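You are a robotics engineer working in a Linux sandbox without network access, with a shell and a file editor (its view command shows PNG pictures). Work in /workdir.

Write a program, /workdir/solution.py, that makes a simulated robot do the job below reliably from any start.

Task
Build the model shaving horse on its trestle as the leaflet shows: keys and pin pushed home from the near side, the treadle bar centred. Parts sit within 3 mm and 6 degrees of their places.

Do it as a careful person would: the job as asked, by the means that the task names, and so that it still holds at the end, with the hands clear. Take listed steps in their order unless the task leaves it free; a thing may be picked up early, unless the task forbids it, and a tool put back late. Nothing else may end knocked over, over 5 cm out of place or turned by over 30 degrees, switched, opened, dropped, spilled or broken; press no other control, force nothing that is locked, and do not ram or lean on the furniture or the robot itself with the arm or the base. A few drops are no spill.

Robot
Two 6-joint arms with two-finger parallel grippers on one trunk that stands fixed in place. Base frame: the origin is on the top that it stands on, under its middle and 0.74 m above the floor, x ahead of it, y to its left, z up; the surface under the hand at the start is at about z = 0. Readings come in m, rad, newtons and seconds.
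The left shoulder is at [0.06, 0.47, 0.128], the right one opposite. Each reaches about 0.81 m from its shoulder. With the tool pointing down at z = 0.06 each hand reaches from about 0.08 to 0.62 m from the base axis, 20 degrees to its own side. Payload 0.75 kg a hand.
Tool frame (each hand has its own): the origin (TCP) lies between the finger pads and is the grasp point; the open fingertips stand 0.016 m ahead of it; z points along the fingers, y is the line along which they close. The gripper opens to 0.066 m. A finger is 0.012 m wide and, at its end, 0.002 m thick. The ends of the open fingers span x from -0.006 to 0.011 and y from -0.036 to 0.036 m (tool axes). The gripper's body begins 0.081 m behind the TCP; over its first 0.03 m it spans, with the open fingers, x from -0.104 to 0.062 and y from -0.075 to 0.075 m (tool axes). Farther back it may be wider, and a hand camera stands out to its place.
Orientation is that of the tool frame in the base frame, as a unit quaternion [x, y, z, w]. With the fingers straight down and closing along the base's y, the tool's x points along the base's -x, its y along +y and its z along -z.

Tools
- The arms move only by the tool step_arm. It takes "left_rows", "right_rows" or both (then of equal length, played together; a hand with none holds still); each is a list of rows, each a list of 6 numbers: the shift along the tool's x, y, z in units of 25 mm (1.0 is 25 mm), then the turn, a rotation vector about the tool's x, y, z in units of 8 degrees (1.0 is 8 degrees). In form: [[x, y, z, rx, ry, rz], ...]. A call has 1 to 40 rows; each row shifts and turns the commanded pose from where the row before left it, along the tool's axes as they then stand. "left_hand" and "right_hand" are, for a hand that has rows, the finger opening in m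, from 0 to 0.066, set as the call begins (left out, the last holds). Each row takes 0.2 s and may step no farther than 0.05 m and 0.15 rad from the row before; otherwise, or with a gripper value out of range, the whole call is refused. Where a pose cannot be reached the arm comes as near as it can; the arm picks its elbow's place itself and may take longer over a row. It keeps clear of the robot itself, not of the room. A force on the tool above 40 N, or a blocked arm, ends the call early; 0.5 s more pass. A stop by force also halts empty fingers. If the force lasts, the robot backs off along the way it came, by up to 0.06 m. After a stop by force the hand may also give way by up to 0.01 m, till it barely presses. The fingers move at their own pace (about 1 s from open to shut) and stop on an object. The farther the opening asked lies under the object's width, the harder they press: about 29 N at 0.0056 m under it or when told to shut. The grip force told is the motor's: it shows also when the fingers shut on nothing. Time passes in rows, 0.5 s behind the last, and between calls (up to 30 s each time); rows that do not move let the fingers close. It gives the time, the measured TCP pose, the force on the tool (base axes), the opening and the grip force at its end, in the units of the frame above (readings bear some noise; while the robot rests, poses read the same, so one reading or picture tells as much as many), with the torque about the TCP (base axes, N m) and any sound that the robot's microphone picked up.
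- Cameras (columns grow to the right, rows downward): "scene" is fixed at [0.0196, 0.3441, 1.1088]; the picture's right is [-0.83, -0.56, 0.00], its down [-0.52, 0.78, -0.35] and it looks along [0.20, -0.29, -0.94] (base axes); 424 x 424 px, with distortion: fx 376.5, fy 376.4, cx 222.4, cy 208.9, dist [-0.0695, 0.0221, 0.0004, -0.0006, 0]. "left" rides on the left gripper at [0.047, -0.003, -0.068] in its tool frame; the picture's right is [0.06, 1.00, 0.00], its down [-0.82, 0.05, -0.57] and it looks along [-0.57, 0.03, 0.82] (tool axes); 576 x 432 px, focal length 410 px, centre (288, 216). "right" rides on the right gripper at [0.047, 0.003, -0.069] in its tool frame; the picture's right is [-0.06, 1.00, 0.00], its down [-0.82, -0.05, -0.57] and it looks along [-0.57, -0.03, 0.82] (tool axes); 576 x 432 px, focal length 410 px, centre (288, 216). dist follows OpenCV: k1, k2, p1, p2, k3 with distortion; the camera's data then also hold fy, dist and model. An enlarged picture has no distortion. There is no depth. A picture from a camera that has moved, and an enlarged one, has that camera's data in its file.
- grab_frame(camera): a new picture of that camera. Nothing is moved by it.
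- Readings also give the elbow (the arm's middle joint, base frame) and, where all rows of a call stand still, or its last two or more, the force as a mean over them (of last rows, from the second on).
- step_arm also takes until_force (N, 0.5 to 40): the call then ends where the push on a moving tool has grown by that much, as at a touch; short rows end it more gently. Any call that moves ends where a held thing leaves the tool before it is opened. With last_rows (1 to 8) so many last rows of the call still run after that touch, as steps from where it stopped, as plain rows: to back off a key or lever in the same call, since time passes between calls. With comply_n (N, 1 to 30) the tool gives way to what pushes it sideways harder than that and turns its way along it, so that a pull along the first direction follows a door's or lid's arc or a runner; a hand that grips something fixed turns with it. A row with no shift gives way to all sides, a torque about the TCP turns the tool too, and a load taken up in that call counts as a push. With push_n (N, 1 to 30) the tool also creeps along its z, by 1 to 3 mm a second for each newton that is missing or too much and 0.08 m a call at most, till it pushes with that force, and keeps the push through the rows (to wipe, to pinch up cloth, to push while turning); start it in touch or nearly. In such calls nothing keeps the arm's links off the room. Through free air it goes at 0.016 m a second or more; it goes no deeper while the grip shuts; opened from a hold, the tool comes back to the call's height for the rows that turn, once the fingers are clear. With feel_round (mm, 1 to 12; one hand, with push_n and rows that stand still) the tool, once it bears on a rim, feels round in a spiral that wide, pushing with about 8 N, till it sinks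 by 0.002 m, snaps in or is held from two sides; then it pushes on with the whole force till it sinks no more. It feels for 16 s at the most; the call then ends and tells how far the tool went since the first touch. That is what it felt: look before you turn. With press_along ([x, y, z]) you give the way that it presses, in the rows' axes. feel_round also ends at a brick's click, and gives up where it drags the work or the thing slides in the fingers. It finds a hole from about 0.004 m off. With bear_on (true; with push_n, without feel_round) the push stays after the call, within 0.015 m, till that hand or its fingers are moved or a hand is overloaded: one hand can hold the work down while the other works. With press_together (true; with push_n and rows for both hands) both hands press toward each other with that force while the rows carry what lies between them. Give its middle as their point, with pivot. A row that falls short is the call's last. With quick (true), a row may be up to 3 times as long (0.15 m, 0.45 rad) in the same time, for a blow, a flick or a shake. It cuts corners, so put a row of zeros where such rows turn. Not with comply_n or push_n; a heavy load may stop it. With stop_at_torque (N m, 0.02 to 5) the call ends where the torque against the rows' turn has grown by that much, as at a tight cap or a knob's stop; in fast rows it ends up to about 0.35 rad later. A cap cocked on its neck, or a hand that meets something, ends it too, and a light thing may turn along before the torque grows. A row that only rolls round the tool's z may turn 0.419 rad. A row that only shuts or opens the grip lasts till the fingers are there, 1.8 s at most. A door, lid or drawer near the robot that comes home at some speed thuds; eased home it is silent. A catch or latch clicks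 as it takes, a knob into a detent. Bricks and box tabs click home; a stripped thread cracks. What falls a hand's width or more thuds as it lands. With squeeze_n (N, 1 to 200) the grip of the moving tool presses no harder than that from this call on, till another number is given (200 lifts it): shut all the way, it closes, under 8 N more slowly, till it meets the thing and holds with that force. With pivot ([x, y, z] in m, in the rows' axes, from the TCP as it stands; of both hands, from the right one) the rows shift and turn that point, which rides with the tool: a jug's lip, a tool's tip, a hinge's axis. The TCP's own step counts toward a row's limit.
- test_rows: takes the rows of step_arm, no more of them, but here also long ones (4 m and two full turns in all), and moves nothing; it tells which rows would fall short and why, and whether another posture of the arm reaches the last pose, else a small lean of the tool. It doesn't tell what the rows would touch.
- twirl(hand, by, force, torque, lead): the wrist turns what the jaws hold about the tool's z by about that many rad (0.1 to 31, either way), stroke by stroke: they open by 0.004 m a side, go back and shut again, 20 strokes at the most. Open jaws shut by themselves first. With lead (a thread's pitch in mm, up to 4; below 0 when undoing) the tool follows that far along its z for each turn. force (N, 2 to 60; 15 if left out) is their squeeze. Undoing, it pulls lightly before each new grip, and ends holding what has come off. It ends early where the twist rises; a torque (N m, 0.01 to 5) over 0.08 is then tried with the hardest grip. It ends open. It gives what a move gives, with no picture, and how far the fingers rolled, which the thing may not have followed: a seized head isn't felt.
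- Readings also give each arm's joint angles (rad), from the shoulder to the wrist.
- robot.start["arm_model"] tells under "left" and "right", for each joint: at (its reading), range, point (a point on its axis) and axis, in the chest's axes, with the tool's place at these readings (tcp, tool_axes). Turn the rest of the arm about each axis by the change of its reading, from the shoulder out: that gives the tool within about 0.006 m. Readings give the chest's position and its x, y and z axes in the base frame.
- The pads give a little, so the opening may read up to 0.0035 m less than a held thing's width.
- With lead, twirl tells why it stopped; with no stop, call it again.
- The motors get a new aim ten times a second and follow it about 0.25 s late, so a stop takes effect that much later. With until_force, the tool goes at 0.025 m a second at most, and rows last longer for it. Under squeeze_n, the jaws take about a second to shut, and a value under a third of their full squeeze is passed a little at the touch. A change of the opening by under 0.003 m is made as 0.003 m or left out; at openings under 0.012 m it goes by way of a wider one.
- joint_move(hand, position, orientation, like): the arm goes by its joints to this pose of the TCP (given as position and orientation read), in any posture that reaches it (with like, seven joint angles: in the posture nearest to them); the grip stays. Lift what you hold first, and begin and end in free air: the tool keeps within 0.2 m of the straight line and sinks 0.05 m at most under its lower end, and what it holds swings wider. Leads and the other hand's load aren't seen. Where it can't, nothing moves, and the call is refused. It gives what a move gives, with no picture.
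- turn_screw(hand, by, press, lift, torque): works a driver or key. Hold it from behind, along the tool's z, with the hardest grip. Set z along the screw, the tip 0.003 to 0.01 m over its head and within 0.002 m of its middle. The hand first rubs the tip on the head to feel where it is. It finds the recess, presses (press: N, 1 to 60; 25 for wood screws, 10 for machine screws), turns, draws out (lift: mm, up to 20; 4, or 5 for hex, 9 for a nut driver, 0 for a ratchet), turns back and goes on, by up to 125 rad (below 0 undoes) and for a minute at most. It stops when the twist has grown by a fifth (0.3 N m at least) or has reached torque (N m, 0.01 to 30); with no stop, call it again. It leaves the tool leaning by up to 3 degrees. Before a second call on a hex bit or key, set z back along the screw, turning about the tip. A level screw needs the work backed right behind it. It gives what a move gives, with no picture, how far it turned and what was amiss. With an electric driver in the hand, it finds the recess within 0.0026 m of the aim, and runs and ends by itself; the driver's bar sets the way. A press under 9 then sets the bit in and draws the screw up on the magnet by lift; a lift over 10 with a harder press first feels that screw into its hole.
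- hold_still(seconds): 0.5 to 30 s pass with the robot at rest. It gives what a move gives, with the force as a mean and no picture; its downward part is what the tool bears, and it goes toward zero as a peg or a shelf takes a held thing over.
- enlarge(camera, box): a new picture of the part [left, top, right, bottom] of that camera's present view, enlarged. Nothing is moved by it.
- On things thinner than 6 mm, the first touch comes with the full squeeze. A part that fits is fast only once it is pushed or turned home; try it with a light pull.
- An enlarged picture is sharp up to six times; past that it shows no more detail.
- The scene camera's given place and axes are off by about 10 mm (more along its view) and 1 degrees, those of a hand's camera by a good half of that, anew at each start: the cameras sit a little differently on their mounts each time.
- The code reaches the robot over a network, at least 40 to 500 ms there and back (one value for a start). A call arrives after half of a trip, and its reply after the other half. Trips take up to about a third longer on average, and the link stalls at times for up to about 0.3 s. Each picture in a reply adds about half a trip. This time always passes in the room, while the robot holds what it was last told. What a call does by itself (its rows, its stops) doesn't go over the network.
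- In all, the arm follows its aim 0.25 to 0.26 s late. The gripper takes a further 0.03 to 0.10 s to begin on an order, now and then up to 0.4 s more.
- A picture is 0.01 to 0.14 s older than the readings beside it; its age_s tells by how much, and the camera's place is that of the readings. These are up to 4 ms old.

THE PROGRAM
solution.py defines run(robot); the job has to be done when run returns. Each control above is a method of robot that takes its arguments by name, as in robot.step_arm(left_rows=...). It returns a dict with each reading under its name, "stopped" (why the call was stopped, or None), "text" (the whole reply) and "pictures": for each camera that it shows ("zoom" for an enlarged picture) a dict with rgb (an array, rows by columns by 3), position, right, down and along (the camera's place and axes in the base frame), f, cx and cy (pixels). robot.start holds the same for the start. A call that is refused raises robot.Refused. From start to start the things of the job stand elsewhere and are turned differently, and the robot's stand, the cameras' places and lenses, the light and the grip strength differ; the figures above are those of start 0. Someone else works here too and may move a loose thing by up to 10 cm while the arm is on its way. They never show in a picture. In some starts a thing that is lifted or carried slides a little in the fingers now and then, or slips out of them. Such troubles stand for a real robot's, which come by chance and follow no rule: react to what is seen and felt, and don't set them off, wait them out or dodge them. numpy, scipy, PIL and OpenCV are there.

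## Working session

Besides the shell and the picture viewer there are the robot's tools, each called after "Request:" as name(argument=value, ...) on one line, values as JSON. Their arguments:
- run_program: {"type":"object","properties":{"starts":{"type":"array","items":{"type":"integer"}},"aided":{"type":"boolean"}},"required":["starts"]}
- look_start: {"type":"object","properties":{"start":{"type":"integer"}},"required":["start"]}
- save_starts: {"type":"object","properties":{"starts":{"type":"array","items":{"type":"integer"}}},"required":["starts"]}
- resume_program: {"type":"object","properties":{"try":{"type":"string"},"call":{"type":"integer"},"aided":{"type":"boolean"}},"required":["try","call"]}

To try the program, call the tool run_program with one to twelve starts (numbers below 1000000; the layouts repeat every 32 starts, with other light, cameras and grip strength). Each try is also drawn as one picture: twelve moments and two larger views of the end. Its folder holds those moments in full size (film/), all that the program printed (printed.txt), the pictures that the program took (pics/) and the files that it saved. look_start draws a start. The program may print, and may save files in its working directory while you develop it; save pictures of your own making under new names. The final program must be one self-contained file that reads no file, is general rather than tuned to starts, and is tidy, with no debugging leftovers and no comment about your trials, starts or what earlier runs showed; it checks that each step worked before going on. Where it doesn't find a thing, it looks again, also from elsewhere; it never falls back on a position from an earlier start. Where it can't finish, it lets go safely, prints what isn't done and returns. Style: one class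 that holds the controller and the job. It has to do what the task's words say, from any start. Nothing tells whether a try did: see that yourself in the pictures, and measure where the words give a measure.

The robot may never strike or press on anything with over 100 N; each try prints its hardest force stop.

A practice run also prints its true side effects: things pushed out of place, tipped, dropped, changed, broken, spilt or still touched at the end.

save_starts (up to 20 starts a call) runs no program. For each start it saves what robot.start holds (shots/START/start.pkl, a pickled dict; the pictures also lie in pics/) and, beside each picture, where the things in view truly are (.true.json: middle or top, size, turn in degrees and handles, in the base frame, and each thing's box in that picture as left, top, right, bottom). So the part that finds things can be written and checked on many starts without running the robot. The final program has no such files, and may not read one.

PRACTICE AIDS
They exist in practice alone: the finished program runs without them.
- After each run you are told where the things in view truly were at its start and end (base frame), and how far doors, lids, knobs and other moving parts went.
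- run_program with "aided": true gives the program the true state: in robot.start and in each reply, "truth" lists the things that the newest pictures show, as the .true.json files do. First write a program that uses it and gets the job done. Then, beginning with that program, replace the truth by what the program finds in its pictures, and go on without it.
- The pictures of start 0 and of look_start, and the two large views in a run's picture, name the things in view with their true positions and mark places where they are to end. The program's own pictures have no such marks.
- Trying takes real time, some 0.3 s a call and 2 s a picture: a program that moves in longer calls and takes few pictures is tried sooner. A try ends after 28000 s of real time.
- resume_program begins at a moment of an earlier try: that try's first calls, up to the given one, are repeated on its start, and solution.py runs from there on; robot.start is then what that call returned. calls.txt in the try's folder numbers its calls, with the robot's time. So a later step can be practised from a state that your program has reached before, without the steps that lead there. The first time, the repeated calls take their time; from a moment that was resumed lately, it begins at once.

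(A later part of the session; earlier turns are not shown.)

View /tmp/m.png

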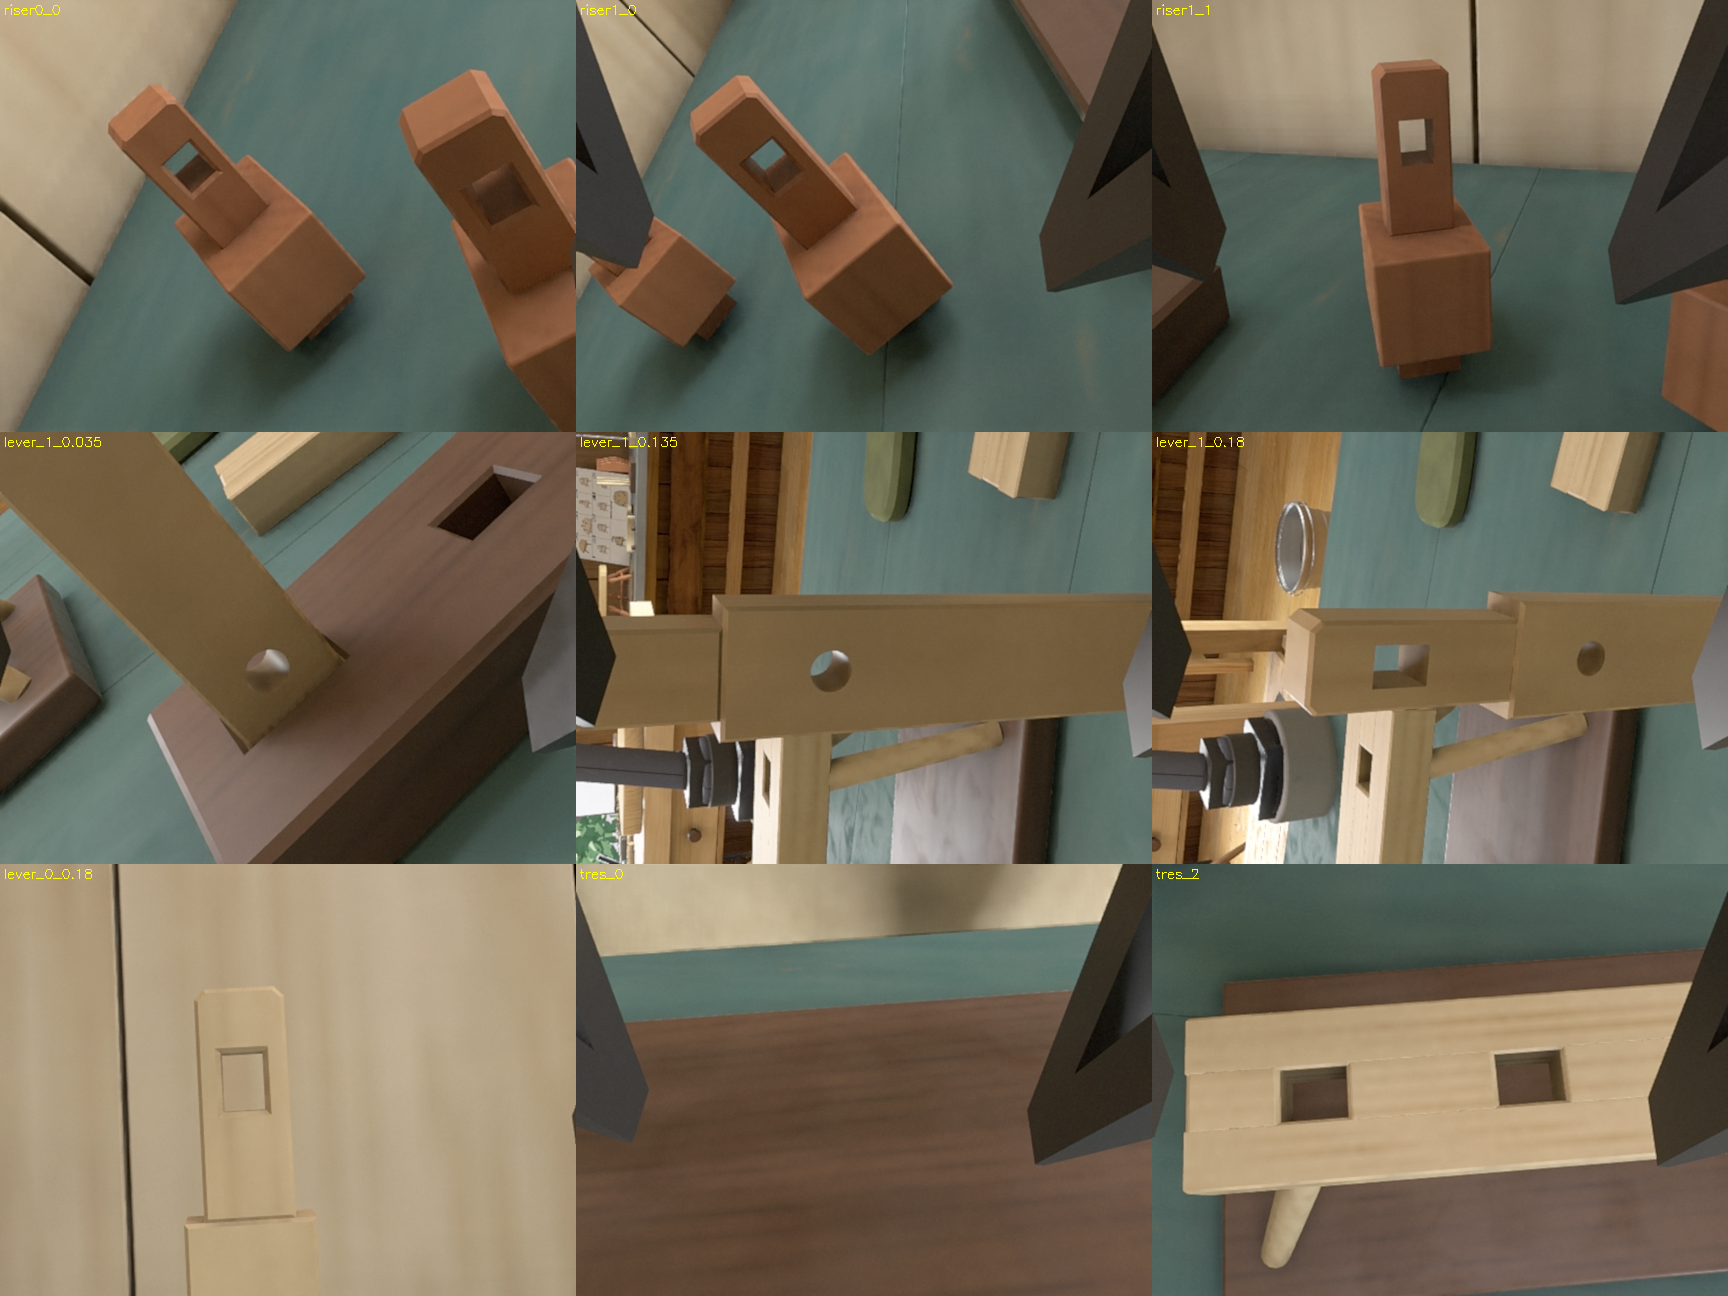

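```bash
cd /workdir && ls -la . src dev runs && wc -l src/*.py dev/*.py
```

```text
.:
total 40
drwxr-xr-x  8 agent agent 4096 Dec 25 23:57 .
drwxr-xr-x 22 root  root  4096 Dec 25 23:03 ..
drwxr-xr-x  3 agent agent 4096 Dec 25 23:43 dev
drwxr-xr-x  2 agent agent 4096 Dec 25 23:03 pics
drwxr-xr-x 18 agent agent 4096 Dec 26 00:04 runs
drwxr-xr-x 34 agent agent 4096 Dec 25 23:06 shots
-rw-r--r--  1 agent agent 3339 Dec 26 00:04 solution.py
drwxr-xr-x  2 agent agent 4096 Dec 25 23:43 src
drwxr-xr-x  3 agent agent 4096 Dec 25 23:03 start0

dev:
total 40
drwxr-xr-x 3 agent agent 4096 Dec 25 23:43 .
drwxr-xr-x 8 agent agent 4096 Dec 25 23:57 ..
drwxr-xr-x 2 agent agent 4096 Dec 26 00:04 __pycache__
-rw-r--r-- 1 agent agent 2239 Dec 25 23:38 core.py
-rw-r--r-- 1 agent agent 3001 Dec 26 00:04 ex2.py
-rw-r--r-- 1 agent agent 2069 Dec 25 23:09 lib0.py
-rw-r--r-- 1 agent agent 2029 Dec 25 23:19 lib1.py
-rw-r--r-- 1 agent agent 1405 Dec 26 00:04 mock.py
-rw-r--r-- 1 agent agent  437 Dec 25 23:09 mont.py
-rw-r--r-- 1 agent agent 2897 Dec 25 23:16 shape.py

runs:
total 72
drwxr-xr-x 18 agent agent 4096 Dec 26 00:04 .
drwxr-xr-x  8 agent agent 4096 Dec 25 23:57 ..
drwxr-xr-x  3 agent agent 4096 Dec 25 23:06 003_start1
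drwxr-xr-x  4 agent agent 4096 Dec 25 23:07 004_start9
drwxr-xr-x  4 agent agent 4096 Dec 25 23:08 005_start9
drwxr-xr-x  4 agent agent 4096 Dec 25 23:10 006_start9
drwxr-xr-x  4 agent agent 4096 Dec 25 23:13 007_start9
drwxr-xr-x  4 agent agent 4096 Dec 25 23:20 008_start9
drwxr-xr-x  4 agent agent 4096 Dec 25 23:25 009_start12
drwxr-xr-x  4 agent agent 4096 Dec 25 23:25 009_start3
drwxr-xr-x  4 agent agent 4096 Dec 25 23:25 009_start9
drwxr-xr-x  4 agent agent 4096 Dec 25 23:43 010_start12
drwxr-xr-x  4 agent agent 4096 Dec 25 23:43 010_start3
drwxr-xr-x  4 agent agent 4096 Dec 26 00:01 011_start12
drwxr-xr-x  4 agent agent 4096 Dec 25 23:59 011_start3
drwxr-xr-x  4 agent agent 4096 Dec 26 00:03 012_start3
drwxr-xr-x  4 agent agent 4096 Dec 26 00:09 013_start3
drwxr-xr-x  4 agent agent 4096 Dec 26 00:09 013_start9

src:
total 48
drwxr-xr-x 2 agent agent 4096 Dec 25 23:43 .
drwxr-xr-x 8 agent agent 4096 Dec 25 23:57 ..
-rw-r--r-- 1 agent agent 8340 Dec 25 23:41 a_geometry.py
-rw-r--r-- 1 agent agent 1123 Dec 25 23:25 b_models.py
-rw-r--r-- 1 agent agent 6826 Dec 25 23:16 c_vision.py
-rw-r--r-- 1 agent agent 7044 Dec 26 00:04 d_arm.py
-rw-r--r-- 1 agent agent 7182 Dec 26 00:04 f_class.py
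  207 src/a_geometry.py
   24 src/b_models.py
  128 src/c_vision.py
  141 src/d_arm.py
  135 src/f_class.py
   40 dev/core.py
   44 dev/ex2.py
   36 dev/lib0.py
   34 dev/lib1.py
   23 dev/mock.py
   10 dev/mont.py
   56 dev/shape.py
  878 total
```

```bash
cd /workdir && cat src/a_geometry.py src/b_models.py src/c_vision.py
```

```text
"""Build the model shaving horse on its trestle.

Every part is found by matching its solid model to the hand cameras' pictures.
A held part and the place it goes to are measured in the same picture, so the
arms' own errors drop out before each fit is made.
"""
import itertools
from types import SimpleNamespace as Record

import cv2
import numpy as np
from scipy.spatial import ConvexHull
from scipy.spatial.distance import cdist
from scipy.spatial.transform import Rotation

MM = 0.001
DEG = np.pi / 180
X, Y, Z = np.eye(3)


# ---------------------------------------------------------------- poses

def pose(position=(0, 0, 0), rotation=np.eye(3)):
    """4 x 4 poses from positions and rotation matrices."""
    result = np.zeros(np.broadcast_shapes(np.shape(position)[:-1], rotation.shape[:-2]) + (4, 4))
    result[..., :3, :3], result[..., :3, 3], result[..., 3, 3] = rotation, position, 1
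    return result


def skew(v):
    return np.array([[0, -v[2], v[1]], [v[2], 0, -v[0]], [-v[1], v[0], 0]])


def turn(vector):
    """The rotation matrix of a rotation vector."""
    return cv2.Rodrigues(np.asarray(vector, float))[0]


def spin(axis, angles):
    """Rotation matrices about one axis."""
    angles, cross = np.asarray(angles)[..., None, None], skew(axis)
    return np.eye(3) + np.sin(angles) * cross + (1 - np.cos(angles)) * (cross @ cross)


def turn_vector(rotation):
    return Rotation.from_matrix(rotation).as_rotvec()


def inverse(frame):
    back = np.swapaxes(frame[..., :3, :3], -1, -2)
    return pose(-(back @ frame[..., :3, 3:])[..., 0], back)


def place(frame, points):
    """Points of a frame in outer axes; a stack of frames gives a stack of point sets."""
    origin = frame[:3, 3] if frame.ndim == 2 else frame[..., None, :3, 3]
    return np.asarray(points, float) @ np.swapaxes(frame[..., :3, :3], -1, -2) + origin


def flat_pose(x, y, yaw, z=0.0):
    return pose((x, y, z), spin(Z, yaw))


def yaw_of(frame):
    return np.arctan2(frame[1, 0], frame[0, 0])


def wrap(angle):
    return (angle + np.pi) % (2 * np.pi) - np.pi


def unit(vectors):
    vectors = np.asarray(vectors, float)
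    return vectors / (np.linalg.norm(vectors, axis=-1, keepdims=True) + 1e-12)


def shifted(frame, shift):
    return pose(frame[..., :3, 3] + shift, frame[..., :3, :3])


def gap_between(a, b):
    """Distance and angle between two poses."""
    twist = twist_between(a, b)
    return np.linalg.norm(twist[..., :3], axis=-1), np.linalg.norm(twist[..., 3:], axis=-1)


def nudged(frame, twist):
    """The pose moved by a shift and a turn about its own origin, both in outer axes."""
    return pose(frame[:3, 3] + twist[:3], turn(twist[3:]) @ frame[:3, :3])


def twist_between(start, end):
    turned = turn_vector(end[..., :3, :3] @ np.swapaxes(start[..., :3, :3], -1, -2))
    return np.concatenate([end[..., :3, 3] - start[..., :3, 3], turned], -1)


def freedom(shift, angle, axes=None, lever=(0, 0, 0)):
    """Twists, as columns, by which a pose may be off: spreads along and about the axes.

    lever leads from the centre of the turns to the pose's origin.
    """
    axes = np.eye(3) if axes is None else axes
    turns = axes * np.broadcast_to(angle, 3)
    return np.block([[axes * np.broadcast_to(shift, 3), -skew(lever) @ turns], [np.zeros((3, 3)), turns]])


# ---------------------------------------------------------------- solid models (drawn in mm)

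def rectangle(width, depth, x=0.0, y=0.0):
    return np.array([[1, 1], [-1, 1], [-1, -1], [1, -1]]) * [width / 2, depth / 2] + [x, y]


def circle(diameter, x=0.0, y=0.0, corners=16):
    angles = np.arange(corners) * 2 * np.pi / corners
    return np.c_[np.cos(angles), np.sin(angles)] * diameter / 2 + [x, y]


def inset(outline, by):
    """A convex, anticlockwise outline with all its sides moved inward."""
    along = unit(np.roll(outline, -1, 0) - outline)
    inward = np.c_[-along[:, 1], along[:, 0]]
    before = np.roll(inward, 1, 0)
    return outline + by * (inward + before) / (1 + np.sum(inward * before, 1))[:, None]


def loft(sections, stuff=None, axis='z'):
    """A piece through (height, outline) sections; with no stuff it is a hole.

    Along y, outlines are drawn in x and z.
    """
    rings = np.array([np.c_[outline, np.full(len(outline), height)] for height, outline in sections]) * MM
    if axis == 'y':
        rings = rings[:, ::-1][:, :, [0, 2, 1]]
    return Record(rings=rings, stuff=stuff)


def prism(outline, low, high, stuff=None, chamfers=(0, 0), axis='z'):
    """A straight piece with chamfered ends; a hole's chamfers widen it."""
    sections = [(low + chamfers[0], outline), (high - chamfers[1], outline)]
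    side = 1 if stuff else -1
    if chamfers[0]:
        sections.insert(0, (low, inset(outline, side * chamfers[0])))
    if chamfers[1]:
        sections.append((high, inset(outline, side * chamfers[1])))
    return loft(sections, stuff, axis)


def piece_edges(piece):
    """The edges of a piece, as their two ends and the normals of the two faces beside them."""
    rings = piece.rings
    after = np.roll(rings, -1, 1)
    sides = unit(np.cross(after[1:] - rings[:-1], rings[1:] - after[:-1])) * (1 if piece.stuff else -1)
    caps = [np.broadcast_to(way * unit(np.cross(ring, np.roll(ring, -1, 0)).sum(0)), (1,) + ring.shape)
            for way, ring in ((-1, rings[0]), (1, rings[-1]))]
    faces = np.concatenate([caps[0], sides, caps[1]])
    around = np.stack([rings, after, faces[:-1], faces[1:]], 2)
    lengthwise = np.stack([rings[:-1], rings[1:], sides, np.roll(sides, 1, 1)], 2)
    return np.concatenate([around.reshape(-1, 4, 3), lengthwise.reshape(-1, 4, 3)])


def bounding_planes(points):
    equations = ConvexHull(points).equations
    return equations[np.unique(equations.round(5), axis=0, return_index=True)[1]]


def solid(*pieces, spacing=0.7 * MM):
    """A model made of convex pieces and holes, with samples along all its edges."""
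    edges = np.concatenate([piece_edges(piece) for piece in pieces])
    counts = np.maximum(1, np.linalg.norm(edges[:, 1] - edges[:, 0], axis=1) // spacing).astype(int)
    share = np.concatenate([(np.arange(n) + 0.5) / n for n in counts])[:, None]
    edges = np.repeat(edges, counts, 0)
    cells, signs = [], []
    for piece in pieces:
        spans = [piece.rings] if piece.stuff else [piece.rings[i:i + 2] for i in range(len(piece.rings) - 1)]
        cells += [bounding_planes(span.reshape(-1, 3)) for span in spans]
        signs += [1.0 if piece.stuff else -1.0] * len(spans)
    corners = np.concatenate([piece.rings.reshape(-1, 3) for piece in pieces if piece.stuff])
    middle = (corners.min(0) + corners.max(0)) / 2
    bounds = np.array([[piece.rings.min((0, 1)), piece.rings.max((0, 1))] for piece in pieces if piece.stuff])
    return Record(pieces=pieces, corners=corners, middle=middle, spacing=spacing, bounds=bounds,
                  radius=np.linalg.norm(corners - middle, axis=1).max(),
                  points=edges[:, 0] + share * (edges[:, 1] - edges[:, 0]),
                  tangents=unit(edges[:, 1] - edges[:, 0]), normals=edges[:, 2:],
                  sharp=np.sum(edges[:, 2] * edges[:, 3], 1) < np.cos(35 * DEG),
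                  rank=np.arange(len(edges)) * 0.6180339887 % 1,
                  planes=np.concatenate(cells), signs=np.array(signs),
                  starts=np.cumsum([0] + [len(cell) for cell in cells[:-1]]))


def thickness(model, frame, eye, points):
    """How much of a model's material lies between the eye and each point."""
    back = inverse(frame)
    eye = place(back, eye)
    rays = place(back, points) - eye
    lengths = np.linalg.norm(rays, axis=1)
    rays = rays / lengths[:, None]
    near = np.linalg.norm(np.cross(rays, model.middle - eye), axis=1) < model.radius
    result = np.zeros(len(points))
    if near.any():
        slope = (rays[near] @ model.planes[:, :3].T).astype(np.float32)
        slope[slope == 0] = 1e-12
        reach = -(model.planes[:, :3] @ eye + model.planes[:, 3]).astype(np.float32) / slope
        enter = np.maximum.reduceat(np.where(slope < 0, reach, 0), model.starts, 1)
        leave = np.minimum.reduceat(np.where(slope > 0, reach, 9), model.starts, 1)
        chords = np.minimum(leave, lengths[near, None]) - np.maximum(enter, 0)
        result[near] = np.maximum(chords, 0) @ model.signs
    return result


# ---------------------------------------------------------------- the kit

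def superellipse(width, depth, corners=24):
    angles = np.arange(corners) * 2 * np.pi / corners
    rim = np.c_[np.cos(angles), np.sin(angles)].round(9)
    return np.sign(rim) * np.abs(rim) ** 0.6 * [width / 2, depth / 2]


def fingers(gap):
    """Both fingers at an opening, in the tool frame, with the middle of their ends on its z."""
    half = gap / MM / 2
    return solid(*[loft([(-45, rectangle(40.6, 19.5, -0.9, side * (half + 12.8))),
                         (16, rectangle(10, 1.4, 0, side * (half + 0.7)))], 'finger') for side in (-1, 1)])


TRESTLE = solid(
    prism(rectangle(410, 130), 0, 16, 'walnut'),
    prism(rectangle(375.4, 48.2, -2.6), 85, 106.3, 'maple'),
    *[prism(rectangle(length, 14.4, x), 85, 106.3) for x, length in ((-155, 18.5), (-95, 18.5), (-27.8, 41.4))],
    *[prism(circle(7.9, x), 106.3, 128, 'walnut', (0, 1.4)) for x in (116, 144)],
    *[loft([(16, circle(11.2, a * 184.8, b * 44.8)), (85, circle(13.8, a * 161.2, b * 17.8))], 'maple')
      for a in (-1, 1) for b in (-1, 1)], spacing=1.0 * MM)


# ---------------------------------------------------------------- pictures

def make_view(picture):
    """A picture without distortion, with its camera's pose as given."""
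    rgb = np.asarray(picture['rgb'])
    centre = np.array([picture['cx'], picture['cy']]) - 0.5
    focal = picture['f']
    if picture.get('dist') is not None:
        lens = np.array([[focal, 0, centre[0]], [0, picture.get('fy', focal), centre[1]], [0, 0, 1]])
        ideal = lens.copy()
        ideal[1, 1] = focal
        rgb = cv2.undistort(rgb, lens, np.asarray(picture['dist'], float), None, ideal)
    axes = Rotation.from_matrix(np.c_[picture['right'], picture['down'], picture['along']]).as_matrix()
    tone = cv2.GaussianBlur(np.sqrt(rgb.astype(np.float32) + 8), (0, 0), 0.7)
    return Record(rgb=rgb, tone=tone, focal=focal, centre=centre, size=np.array(rgb.shape[1::-1]),
                  frame=pose(picture['position'], axes), blockers=[])


def project(view, points):
    """Pixels and depths of points."""
    local = (points - view.frame[:3, 3]) @ view.frame[:3, :3]
    depth = np.maximum(local[..., 2], 0.005)
    return local[..., :2] / depth[..., None] * view.focal + view.centre, depth


def point_at(view, pixel, height):
    """Where a pixel's ray meets the level plane at that height."""
    ray = view.frame[:3, :3] @ np.r_[(np.asarray(pixel) - view.centre) / view.focal, 1]
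    return view.frame[:3, 3] + ray * (height - view.frame[2, 3]) / min(ray[2], -0.05)


def in_picture(view, pixels, margin=3):
    return np.all((pixels >= margin) & (pixels < view.size - 1 - margin), axis=-1)


def lookup(image, pixels):
    pixels = pixels.astype(np.float32)
    return cv2.remap(image, pixels[..., 0], pixels[..., 1], cv2.INTER_LINEAR, borderMode=cv2.BORDER_REPLICATE)


def visible_edges(view, model, frame, others=(), pitch=4.0):
    """Samples of the edges that a model shows in a view, with their normals in the picture."""
    eye = view.frame[:3, 3]
    sight = place(inverse(frame), eye) - model.points
    facing = np.einsum('nkj,nj->nk', model.normals, sight) > 0
    outline = facing[:, 0] != facing[:, 1]
    density = np.linalg.norm(np.cross(model.tangents, sight), axis=1) / np.sum(sight ** 2, 1)
    index = np.flatnonzero((outline | (facing.all(1) & model.sharp))
                           & (model.rank < density * view.focal * model.spacing / pitch))
    points = place(frame, model.points[index])
    pixels, depth = project(view, points)
    keep = in_picture(view, pixels) & (depth > 0.03)
    for other, other_frame in [(model, frame), *others, *view.blockers]:
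        keep[keep] = thickness(other, other_frame, eye, points[keep]) < 0.3 * MM
    index, points, pixels = index[keep], points[keep], pixels[keep]
    along = unit(project(view, points + model.tangents[index] @ frame[:3, :3].T * 0.1 * MM)[0] - pixels)
    return Record(local=model.points[index], pixels=pixels, across=np.c_[-along[:, 1], along[:, 0]],
                  weight=np.where(outline[index], 1.0, 0.5))


def edge_peaks(view, edges, reach, count=4):
    """Offsets and strengths of the strongest picture edges across each sample."""
    steps = np.arange(-reach - 2, reach + 3)
    line = edges.pixels[:, None] + edges.across[:, None] * steps[:, None]
    along = edges.across[:, None, ::-1] * [1.5, -1.5]
    profile = sum(lookup(view.tone, line + side * along) for side in (-1, 0, 1)) / 3
    slope = np.linalg.norm(profile[:, 2:] - profile[:, :-2], axis=2)
    before, here, after = slope[:, :-2], slope[:, 1:-1], slope[:, 2:]
    strength = np.where((here >= before) & (here > after), here, 0)
    offset = steps[2:-2] + np.clip(0.5 * (before - after) / np.minimum(before - 2 * here + after, -1e-6), -0.5, 0.5)
    best = np.argsort(-strength, 1)[:, :count]
    strength = np.maximum(np.take_along_axis(strength, best, 1) - 0.12, 0)
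    return np.take_along_axis(offset, best, 1), strength ** 2 / (strength ** 2 + 0.35 ** 2)


def edge_rows(view, frame, edges):
    """How far each sample has moved across its edge, and how a twist of the body moves it further."""
    points = place(frame, edges.local)
    pixels, depth = project(view, points)
    slant = np.sum(edges.across * (pixels - view.centre), 1) / view.focal
    pull = np.c_[edges.across, -slant] @ view.frame[:3, :3].T * (view.focal / depth)[:, None]
    return np.sum((pixels - edges.pixels) * edges.across, 1), np.c_[pull, np.cross(points - frame[:3, 3], pull)]


def fit(views, bodies, others=(), reach=10):
    """Move bodies till their edges lie on the views' edges.

    A body is (model, pose, twists); all share one vector of amounts of their twists, each of unit
    spread beforehand. Gives the poses, the amounts with their covariance, and for each body the
    share and the number of its edge samples that found an edge.
    """
    amounts = np.zeros(bodies[0][2].shape[1])
    information = np.eye(len(amounts))
    spread = reach / 2
    found = []
    while True:
        frames = [nudged(frame, twists @ amounts) for _, frame, twists in bodies]
        found = []
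        for view, (k, (model, _, _)) in itertools.product(views, enumerate(bodies)):
            rest = [(body[0], frame) for j, (body, frame) in enumerate(zip(bodies, frames)) if j != k]
            edges = visible_edges(view, model, frames[k], [*others, *rest])
            if len(edges.local):
                found.append((view, k, edges) + edge_peaks(view, edges, int(2 * spread) + 2))
        last = spread < 1.0
        hits, totals = np.zeros((2, len(bodies)))
        for step in range(5):
            information, push = np.eye(len(amounts)), -amounts
            for view, k, edges, offsets, strengths in found:
                _, frame, twists = bodies[k]
                moved, rows = edge_rows(view, nudged(frame, twists @ amounts), edges)
                misses = offsets - moved[:, None]
                likely = strengths * np.exp(-0.5 * (misses / spread) ** 2)
                likely *= edges.weight[:, None] / (likely.sum(1, keepdims=True) + 0.25)
                rows = rows @ twists
                gain = 0.3 / max(spread, 0.7) ** 2
                information += gain * rows.T @ (rows * likely.sum(1)[:, None])
                push = push + gain * rows.T @ np.sum(likely * misses, 1)
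                if step == 4:
                    hits[k] += edges.weight @ np.max(strengths * np.exp(-0.5 * (misses / 1.2) ** 2), 1)
                    totals[k] += edges.weight.sum()
            amounts = amounts + np.linalg.solve(information, push)
            spread = max(0.8, spread * 0.87)
        if last:
            return Record(frames=[nudged(frame, twists @ amounts) for _, frame, twists in bodies],
                          amounts=amounts, covariance=np.linalg.inv(information),
                          shares=hits / np.maximum(totals, 1), hits=hits)
```

```bash
cd /workdir && cat src/d_arm.py src/f_class.py
```

```text
# ---------------------------------------------------------------- the arms

HANDS = ('left', 'right')
JOINT_SLOTS = [0, 1, 3, 4, 5, 6]
JOINT_LIMITS = np.array([[-1.09, -1.3, 0.2, -2.5, 0.3, -2.9], [1.31, 1.13, 2.85, 2.5, 2.1, 2.9]])
UPPER_ARM, FOREARM, HAND_LENGTH = np.array([0.06, 0.0, 0.3]), 0.3, 0.1997
WRIST_TO_TOOL = np.array([[0.0, 0, 1], [0, 1, 0], [-1, 0, 0]])
WIDE_OPEN, FINGER_TIP = 0.066, 0.016

# Balls (x, y, z and radius) that cover the upper arm, the forearm and the hand without its fingers.
UPPER_BALLS = MM * np.array([[0, 0, 120, 32], [0, 0, 180, 32], [0, 0, 240, 35], [5, 0, 295, 42], [60, 0, 300, 48]])
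FORE_BALLS = MM * np.array([[x, 0, 0, 32] for x in (70, 110, 150)] + [[x, 0, 0, 45] for x in (200, 250, 300)])
HAND_BALLS = MM * np.array([[0, y, -85, 24] for y in range(-60, 61, 20)] + [
    [-8, 0, -115, 36], [50, 0, -82, 15], [32, 0, -85, 8], [-88, -8, -120, 31], [-88, 8, -120, 31],
    [-52, 0, -126, 18], [-5, 0, -155, 40]])


def link_frames(chain, joints):
    """Poses of the turret, upper arm, forearm, rolled forearm, wrist and tool."""
    angles = np.moveaxis(joints + chain.offsets, -1, 0)
    links = [pose(rotation=spin(Z, chain.side * angles[0])), pose(rotation=spin(Y, angles[1])),
             pose(UPPER_ARM, spin(Y, angles[2] - np.pi / 2)), pose(rotation=spin(X, chain.side * angles[3])),
             pose(X * FOREARM, spin(Y, angles[4])),
             pose(X * HAND_LENGTH, spin(X, chain.side * angles[5]) @ WRIST_TO_TOOL) @ chain.flange]
    return list(itertools.accumulate(links, np.matmul, initial=chain.base))[1:]


def tool_at(chain, joints):
    return link_frames(chain, joints)[-1]


def joints_for(chain, tool):
    """The joint angles, elbow up and wrist bent down, for tool poses; NaN where they are too far."""
    tool = inverse(chain.base) @ tool @ inverse(chain.flange)
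    wrist = tool[..., :3, 3] - tool[..., :3, 2] * HAND_LENGTH
    span, upper = np.linalg.norm(wrist, axis=-1), np.linalg.norm(UPPER_ARM)
    span = np.where((span > 0.05) & (span < upper + FOREARM), span, np.nan)
    crank = np.arctan2(UPPER_ARM[0], UPPER_ARM[2])
    heading = np.arctan2(wrist[..., 1], wrist[..., 0])
    lean = (np.arctan2(np.hypot(wrist[..., 0], wrist[..., 1]), wrist[..., 2]) - crank
            - np.arccos((span ** 2 + upper ** 2 - FOREARM ** 2) / (2 * span * upper)))
    bend = np.arccos((span ** 2 - upper ** 2 - FOREARM ** 2) / (2 * upper * FOREARM)) + crank
    rest = spin(Y, np.pi / 2 - lean - bend) @ spin(Z, -heading) @ tool[..., :3, :3] @ WRIST_TO_TOOL.T
    roll, twist = np.arctan2(rest[..., 1, 0], -rest[..., 2, 0]), np.arctan2(rest[..., 0, 1], rest[..., 0, 2])
    nod = np.arccos(np.clip(rest[..., 0, 0], -1, 1))
    angles = [chain.side * heading, lean, bend, chain.side * roll, nod, chain.side * twist]
    return np.stack(angles, -1) - chain.offsets


def joint_room(joints):
    """How far postures are from the nearest joint limit; below zero where they cannot be taken."""
    return np.nan_to_num(np.minimum(joints - JOINT_LIMITS[0], JOINT_LIMITS[1] - joints).min(-1), nan=-1.0)


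def hand_axes(heading, pitch=0.0, roll=0.0):
    """Tool axes with the camera looking toward a heading and the fingers leaning that way by pitch."""
    return spin(Z, heading) @ spin(X, roll) @ spin(Y, -pitch) @ np.diag([-1.0, 1, -1])


def finger_balls(gap):
    """Balls that cover both fingers at an opening."""
    rows = ((15, 4, 1, 0), (9, 5, 1.8, 0.3), (2, 5.8, 2.8, 0.7), (-7, 7, 4.2, 1), (-18, 8.5, 6, 1.5),
            (-32, 10, 8.5, 2), (-50, 16, 12, 1), (-66, 10, 13, 1))
    return MM * np.array([[across * half, side * (gap / MM / 2 + radius + toe), z, radius]
                          for z, half, radius, toe in rows for across in (-1, 0, 1) for side in (-1, 1)])


def arm_balls(chain, joints, tool_balls):
    """Centres and radii of the balls on an arm: the upper arm's first, the tool's last."""
    frames = link_frames(chain, joints)
    sets = [(frames[1], UPPER_BALLS), (frames[2], FORE_BALLS), (frames[5], tool_balls)]
    return (np.concatenate([place(frame, balls[:, :3]) for frame, balls in sets], -2),
            np.concatenate([balls[:, 3] for _, balls in sets]))


def box(low, high, frame=np.eye(4)):
    """An obstacle between two corners of a frame."""
    low, high = np.asarray(low, float), np.asarray(high, float)
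    return Record(back=inverse(frame @ pose((low + high) / 2)), half=(high - low) / 2)


def box_distances(boxes, points, horizon=0.1):
    """Each point's distance from the nearest box, up to a horizon; below zero inside."""
    flat = points.reshape(-1, 3)
    nearest = np.full(len(flat), horizon)
    for obstacle in boxes:
        beyond = np.abs(place(obstacle.back, flat)) - obstacle.half
        farthest = np.maximum(np.maximum(beyond[:, 0], beyond[:, 1]), beyond[:, 2])
        close = np.flatnonzero(farthest < nearest)
        outside = np.linalg.norm(np.maximum(beyond[close], 0), axis=1)
        nearest[close] = np.minimum(nearest[close], np.where(outside > 0, outside, farthest[close]))
    return nearest.reshape(points.shape[:-1])


def ball_distances(points, centres, radii):
    """Each point's distance from the nearest ball."""
    return (cdist(points.reshape(-1, 3), centres) - radii).min(1).reshape(points.shape[:-1])


def line_of(start, end, step):
    """Evenly spaced postures after start, up to end."""
    count = int(np.abs(end - start).max() / step) + 1
    return start + (end - start) * (np.arange(1, count + 1) / count)[:, None]


def find_path(start, goal, is_free, random, rounds=400):
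    """Corner postures of a free way between two postures, found by growing a tree from each; or None."""
    def free_part(a, b):
        line = line_of(a, b, 0.04)
        return line[:np.argmin(np.r_[is_free(line), False])]

    def joined(a, b):
        return is_free(line_of(a, b, 0.04)).all()

    if joined(start, goal):
        return [goal]
    trees = [[[start]], [[goal]]]
    weights = np.array([1, 1, 1, 0.4, 0.5, 0.3])
    for attempt in range(rounds):
        spread = 0.25 + attempt / rounds
        aim = start + (goal - start) * random.uniform(-0.1, 1.1, 6) + random.normal([0, -0.25, -0.1, 0, 0, 0], spread)
        aim = np.clip(aim, *JOINT_LIMITS)
        branches = {}
        for k in (attempt % 2, 1 - attempt % 2):
            branch = min(trees[k], key=lambda way: np.abs((way[-1] - aim) * weights).sum())
            grown = free_part(branch[-1], aim)
            if len(grown) < 2:
                break
            branches[k] = branch + [grown[-1]]
            trees[k] += [branch + [grown[len(grown) // 2]], branches[k]]
            aim = grown[-1]
        if len(branches) == 2 and np.allclose(branches[0][-1], branches[1][-1]):
            corners, path = branches[0] + branches[1][-2::-1], [start]
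            while len(corners) > 1:
                far = next((k for k in range(len(corners) - 1, 1, -1) if joined(corners[0], corners[k])), 1)
                corners = corners[far:]
                path.append(corners[0])
            return path[1:]
    return None


# ---------------------------------------------------------------- the controller and the job

class HorseBuilder:
    """Drives both arms, keeps track of where everything is, and builds the model."""

    def __init__(self, robot):
        self.robot = robot
        self.random = np.random.default_rng(0)
        self.arms = [self.new_arm(name, side) for name, side in zip(HANDS, (-1, 1))]
        self.things = []
        self.walls = np.array([0.62, 0.555])
        self.take_readings(robot.start, True)

    # ------------------------------------------------------------ moving

    @staticmethod
    def new_arm(name, side):
        drawn = Record(side=side, base=pose((0.06, -side * 0.47, 0.128)), offsets=np.zeros(6), flange=np.eye(4))
        chain = Record(**vars(drawn))
        chain.flange = pose(X * 3.3 * MM)
        mount = pose((0.0435, side * 0.003, -0.0705), spin(Z, side * 3.5 * DEG) @ spin(Y, -35 * DEG) @ spin(Z, np.pi / 2))
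        return Record(name=name, side=side, drawn=drawn, chain=chain, mount=mount, load=None, way=np.ones(6),
                      trim=np.zeros((2, 6)), opening=WIDE_OPEN)

    def take_readings(self, reply, reset):
        for arm in self.arms:
            tool = pose(reply[f'{arm.name}_position'], Rotation.from_quat(reply[f'{arm.name}_orientation']).as_matrix())
            arm.joints, arm.gap = joints_for(arm.drawn, tool), reply[f'{arm.name}_finger_gap']
            if reset:
                arm.command, arm.aim = tool, arm.joints

    def tool(self, arm):
        return tool_at(arm.chain, arm.joints)

    def other(self, arm):
        return self.arms[arm is self.arms[0]]

    def lag(self, arm, joints, ways):
        """By how much friction and weight leave each joint off its command when it moves these ways."""
        table = np.array([[0.003, 0.035, 0.010, 0.003, 0.003, 0.003], [-0.003, 0.003, -0.003, -0.003, -0.003, -0.003]])
        return np.where(ways < 0, *(table + arm.trim))

    def follow(self, arm, postures, opening=None, **options):
        """Lead an arm through postures, one to a row, allowing for its joints' friction."""
        commands = []
        for joints in postures:
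            change = joints - arm.aim
            arm.way = np.where(np.abs(change) > 1e-4, np.sign(change), arm.way)
            arm.aim = joints
            commands.append(tool_at(arm.drawn, joints - self.lag(arm, joints, arm.way)))
        rows = []
        for command in commands:
            twist = twist_between(arm.command, command)
            count = int(max(np.linalg.norm(twist[:3]) / 0.049, np.linalg.norm(twist[3:]) / 0.147)) + 1
            for _ in range(count):
                back = arm.command[:3, :3].T
                rows.append(np.r_[back @ twist[:3] / 0.025, back @ twist[3:] / (8 * DEG)] / count)
                arm.command = nudged(arm.command, twist / count)
        if opening is not None:
            arm.opening = options[f'{arm.name}_hand'] = float(np.clip(opening, 0, WIDE_OPEN))
        for batch in np.array_split(rows, (len(rows) + 39) // 40):
            reply = self.robot.step_arm(**{f'{arm.name}_rows': batch.tolist()}, **options)
            self.take_readings(reply, bool(reply['stopped']))
            if reply['stopped']:
                return reply['stopped']
            if 'out of reach' in reply['text']:
                self.renew_command(arm)
                return 'out of reach'
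        return None

    def renew_command(self, arm):
        """Command an arm to where it is, after a row fell short and left its command unknown."""
        arm.aim, arm.command = arm.joints, tool_at(arm.drawn, arm.joints - self.lag(arm, arm.joints, arm.way))
        try:
            self.take_readings(self.robot.joint_move(
                hand=arm.name, position=arm.command[:3, 3].tolist(),
                orientation=Rotation.from_matrix(arm.command[:3, :3]).as_quat().tolist()), False)
        except self.robot.Refused:
            pass

    def obstacles(self, without=()):
        """Boxes for the room, the robot's fixed parts and every thing that is not in a hand."""
        front, left = self.walls
        boxes = [box((-2, -2, -1), (2, 2, 0)), box((front, -2, 0), (2, 2, 2)), box((-2, left, 0), (2, 2, 2)),
                 box((-0.02, -0.02, 0), (0.02, 0.02, 1)), box((-0.05, -0.05, 0), (0.05, 0.05, 0.07)),
                 box((0.35, -2, 0), (2, -0.62, 0.3)), box((-1, -2, 0), (2, -0.6, 0.06))]
        boxes += [box((-0.14, -0.09, -0.128), (0.09, 0.09, -0.04), arm.drawn.base) for arm in self.arms]
        for thing in self.things:
            if thing.frame is not None and thing.state != 'held' and not any(thing is t for t in without):
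                boxes += [box(low, high, thing.frame) for low, high in thing.model.bounds]
        return boxes

    def tool_balls(self, arm, gap=None):
        balls = [HAND_BALLS, finger_balls(arm.gap if gap is None else gap)]
        return np.concatenate(balls)

    def room(self, arm, postures, boxes, tool_balls):
        """The least distance between an arm and anything else, for each posture."""
        centres, radii = arm_balls(arm.chain, postures, tool_balls)
        other = self.other(arm)
        distances = np.minimum(box_distances(boxes, centres),
                               ball_distances(centres, *arm_balls(other.chain, other.joints, self.tool_balls(other))) - 0.015)
        own = np.linalg.norm(centres[..., -len(tool_balls):, None, :] - centres[..., None, :3, :], axis=-1).min(-1) - 0.05
        return np.minimum((distances - radii).min(-1), (own - tool_balls[:, 3]).min(-1))

    def travel(self, arm, goal, opening=None, step=0.1):
        """Take an arm to a posture through free air; tells whether it got there."""
        boxes, balls = self.obstacles(), self.tool_balls(arm)
        ends = np.array([arm.joints, goal])
        rooms = self.room(arm, ends, boxes, balls)

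        def is_free(postures):
            nearness = np.abs(postures[:, None] - ends).max(-1)
            return self.room(arm, postures, boxes, balls) > np.minimum(0.025, (rooms - 0.003 + 0.06 * nearness).min(1))

        path = find_path(arm.joints, goal, is_free, self.random)
        if path is None:
            return False
        arm.aim = arm.joints
        postures = np.concatenate([line_of(a, b, step) for a, b in zip([arm.joints] + path, path)])
        return not self.follow(arm, postures, opening)

    # ------------------------------------------------------------ looking

    def viewpoints(self, arm, point, headings, dips, distances, rolls=(0,), margin=0.02):
        """Free postures from which an arm's camera has a point a little above its picture's middle."""
        grid = np.array(list(itertools.product(headings, dips, distances, rolls)))
        axes = (spin(Z, grid[:, 0]) @ spin(Y, grid[:, 1]) @ spin(X, grid[:, 3]))
        cameras = pose(point - axes[:, :, 0] * grid[:, 2:3], axes @ np.c_[Y, Z, X] @ spin(X, -5 * DEG))
        postures = joints_for(arm.chain, cameras @ inverse(arm.mount))
        keep = joint_room(postures) > 0
        keep[keep] = self.room(arm, postures[keep], self.obstacles(), self.tool_balls(arm)) > margin
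        return postures[keep], grid[keep]
```

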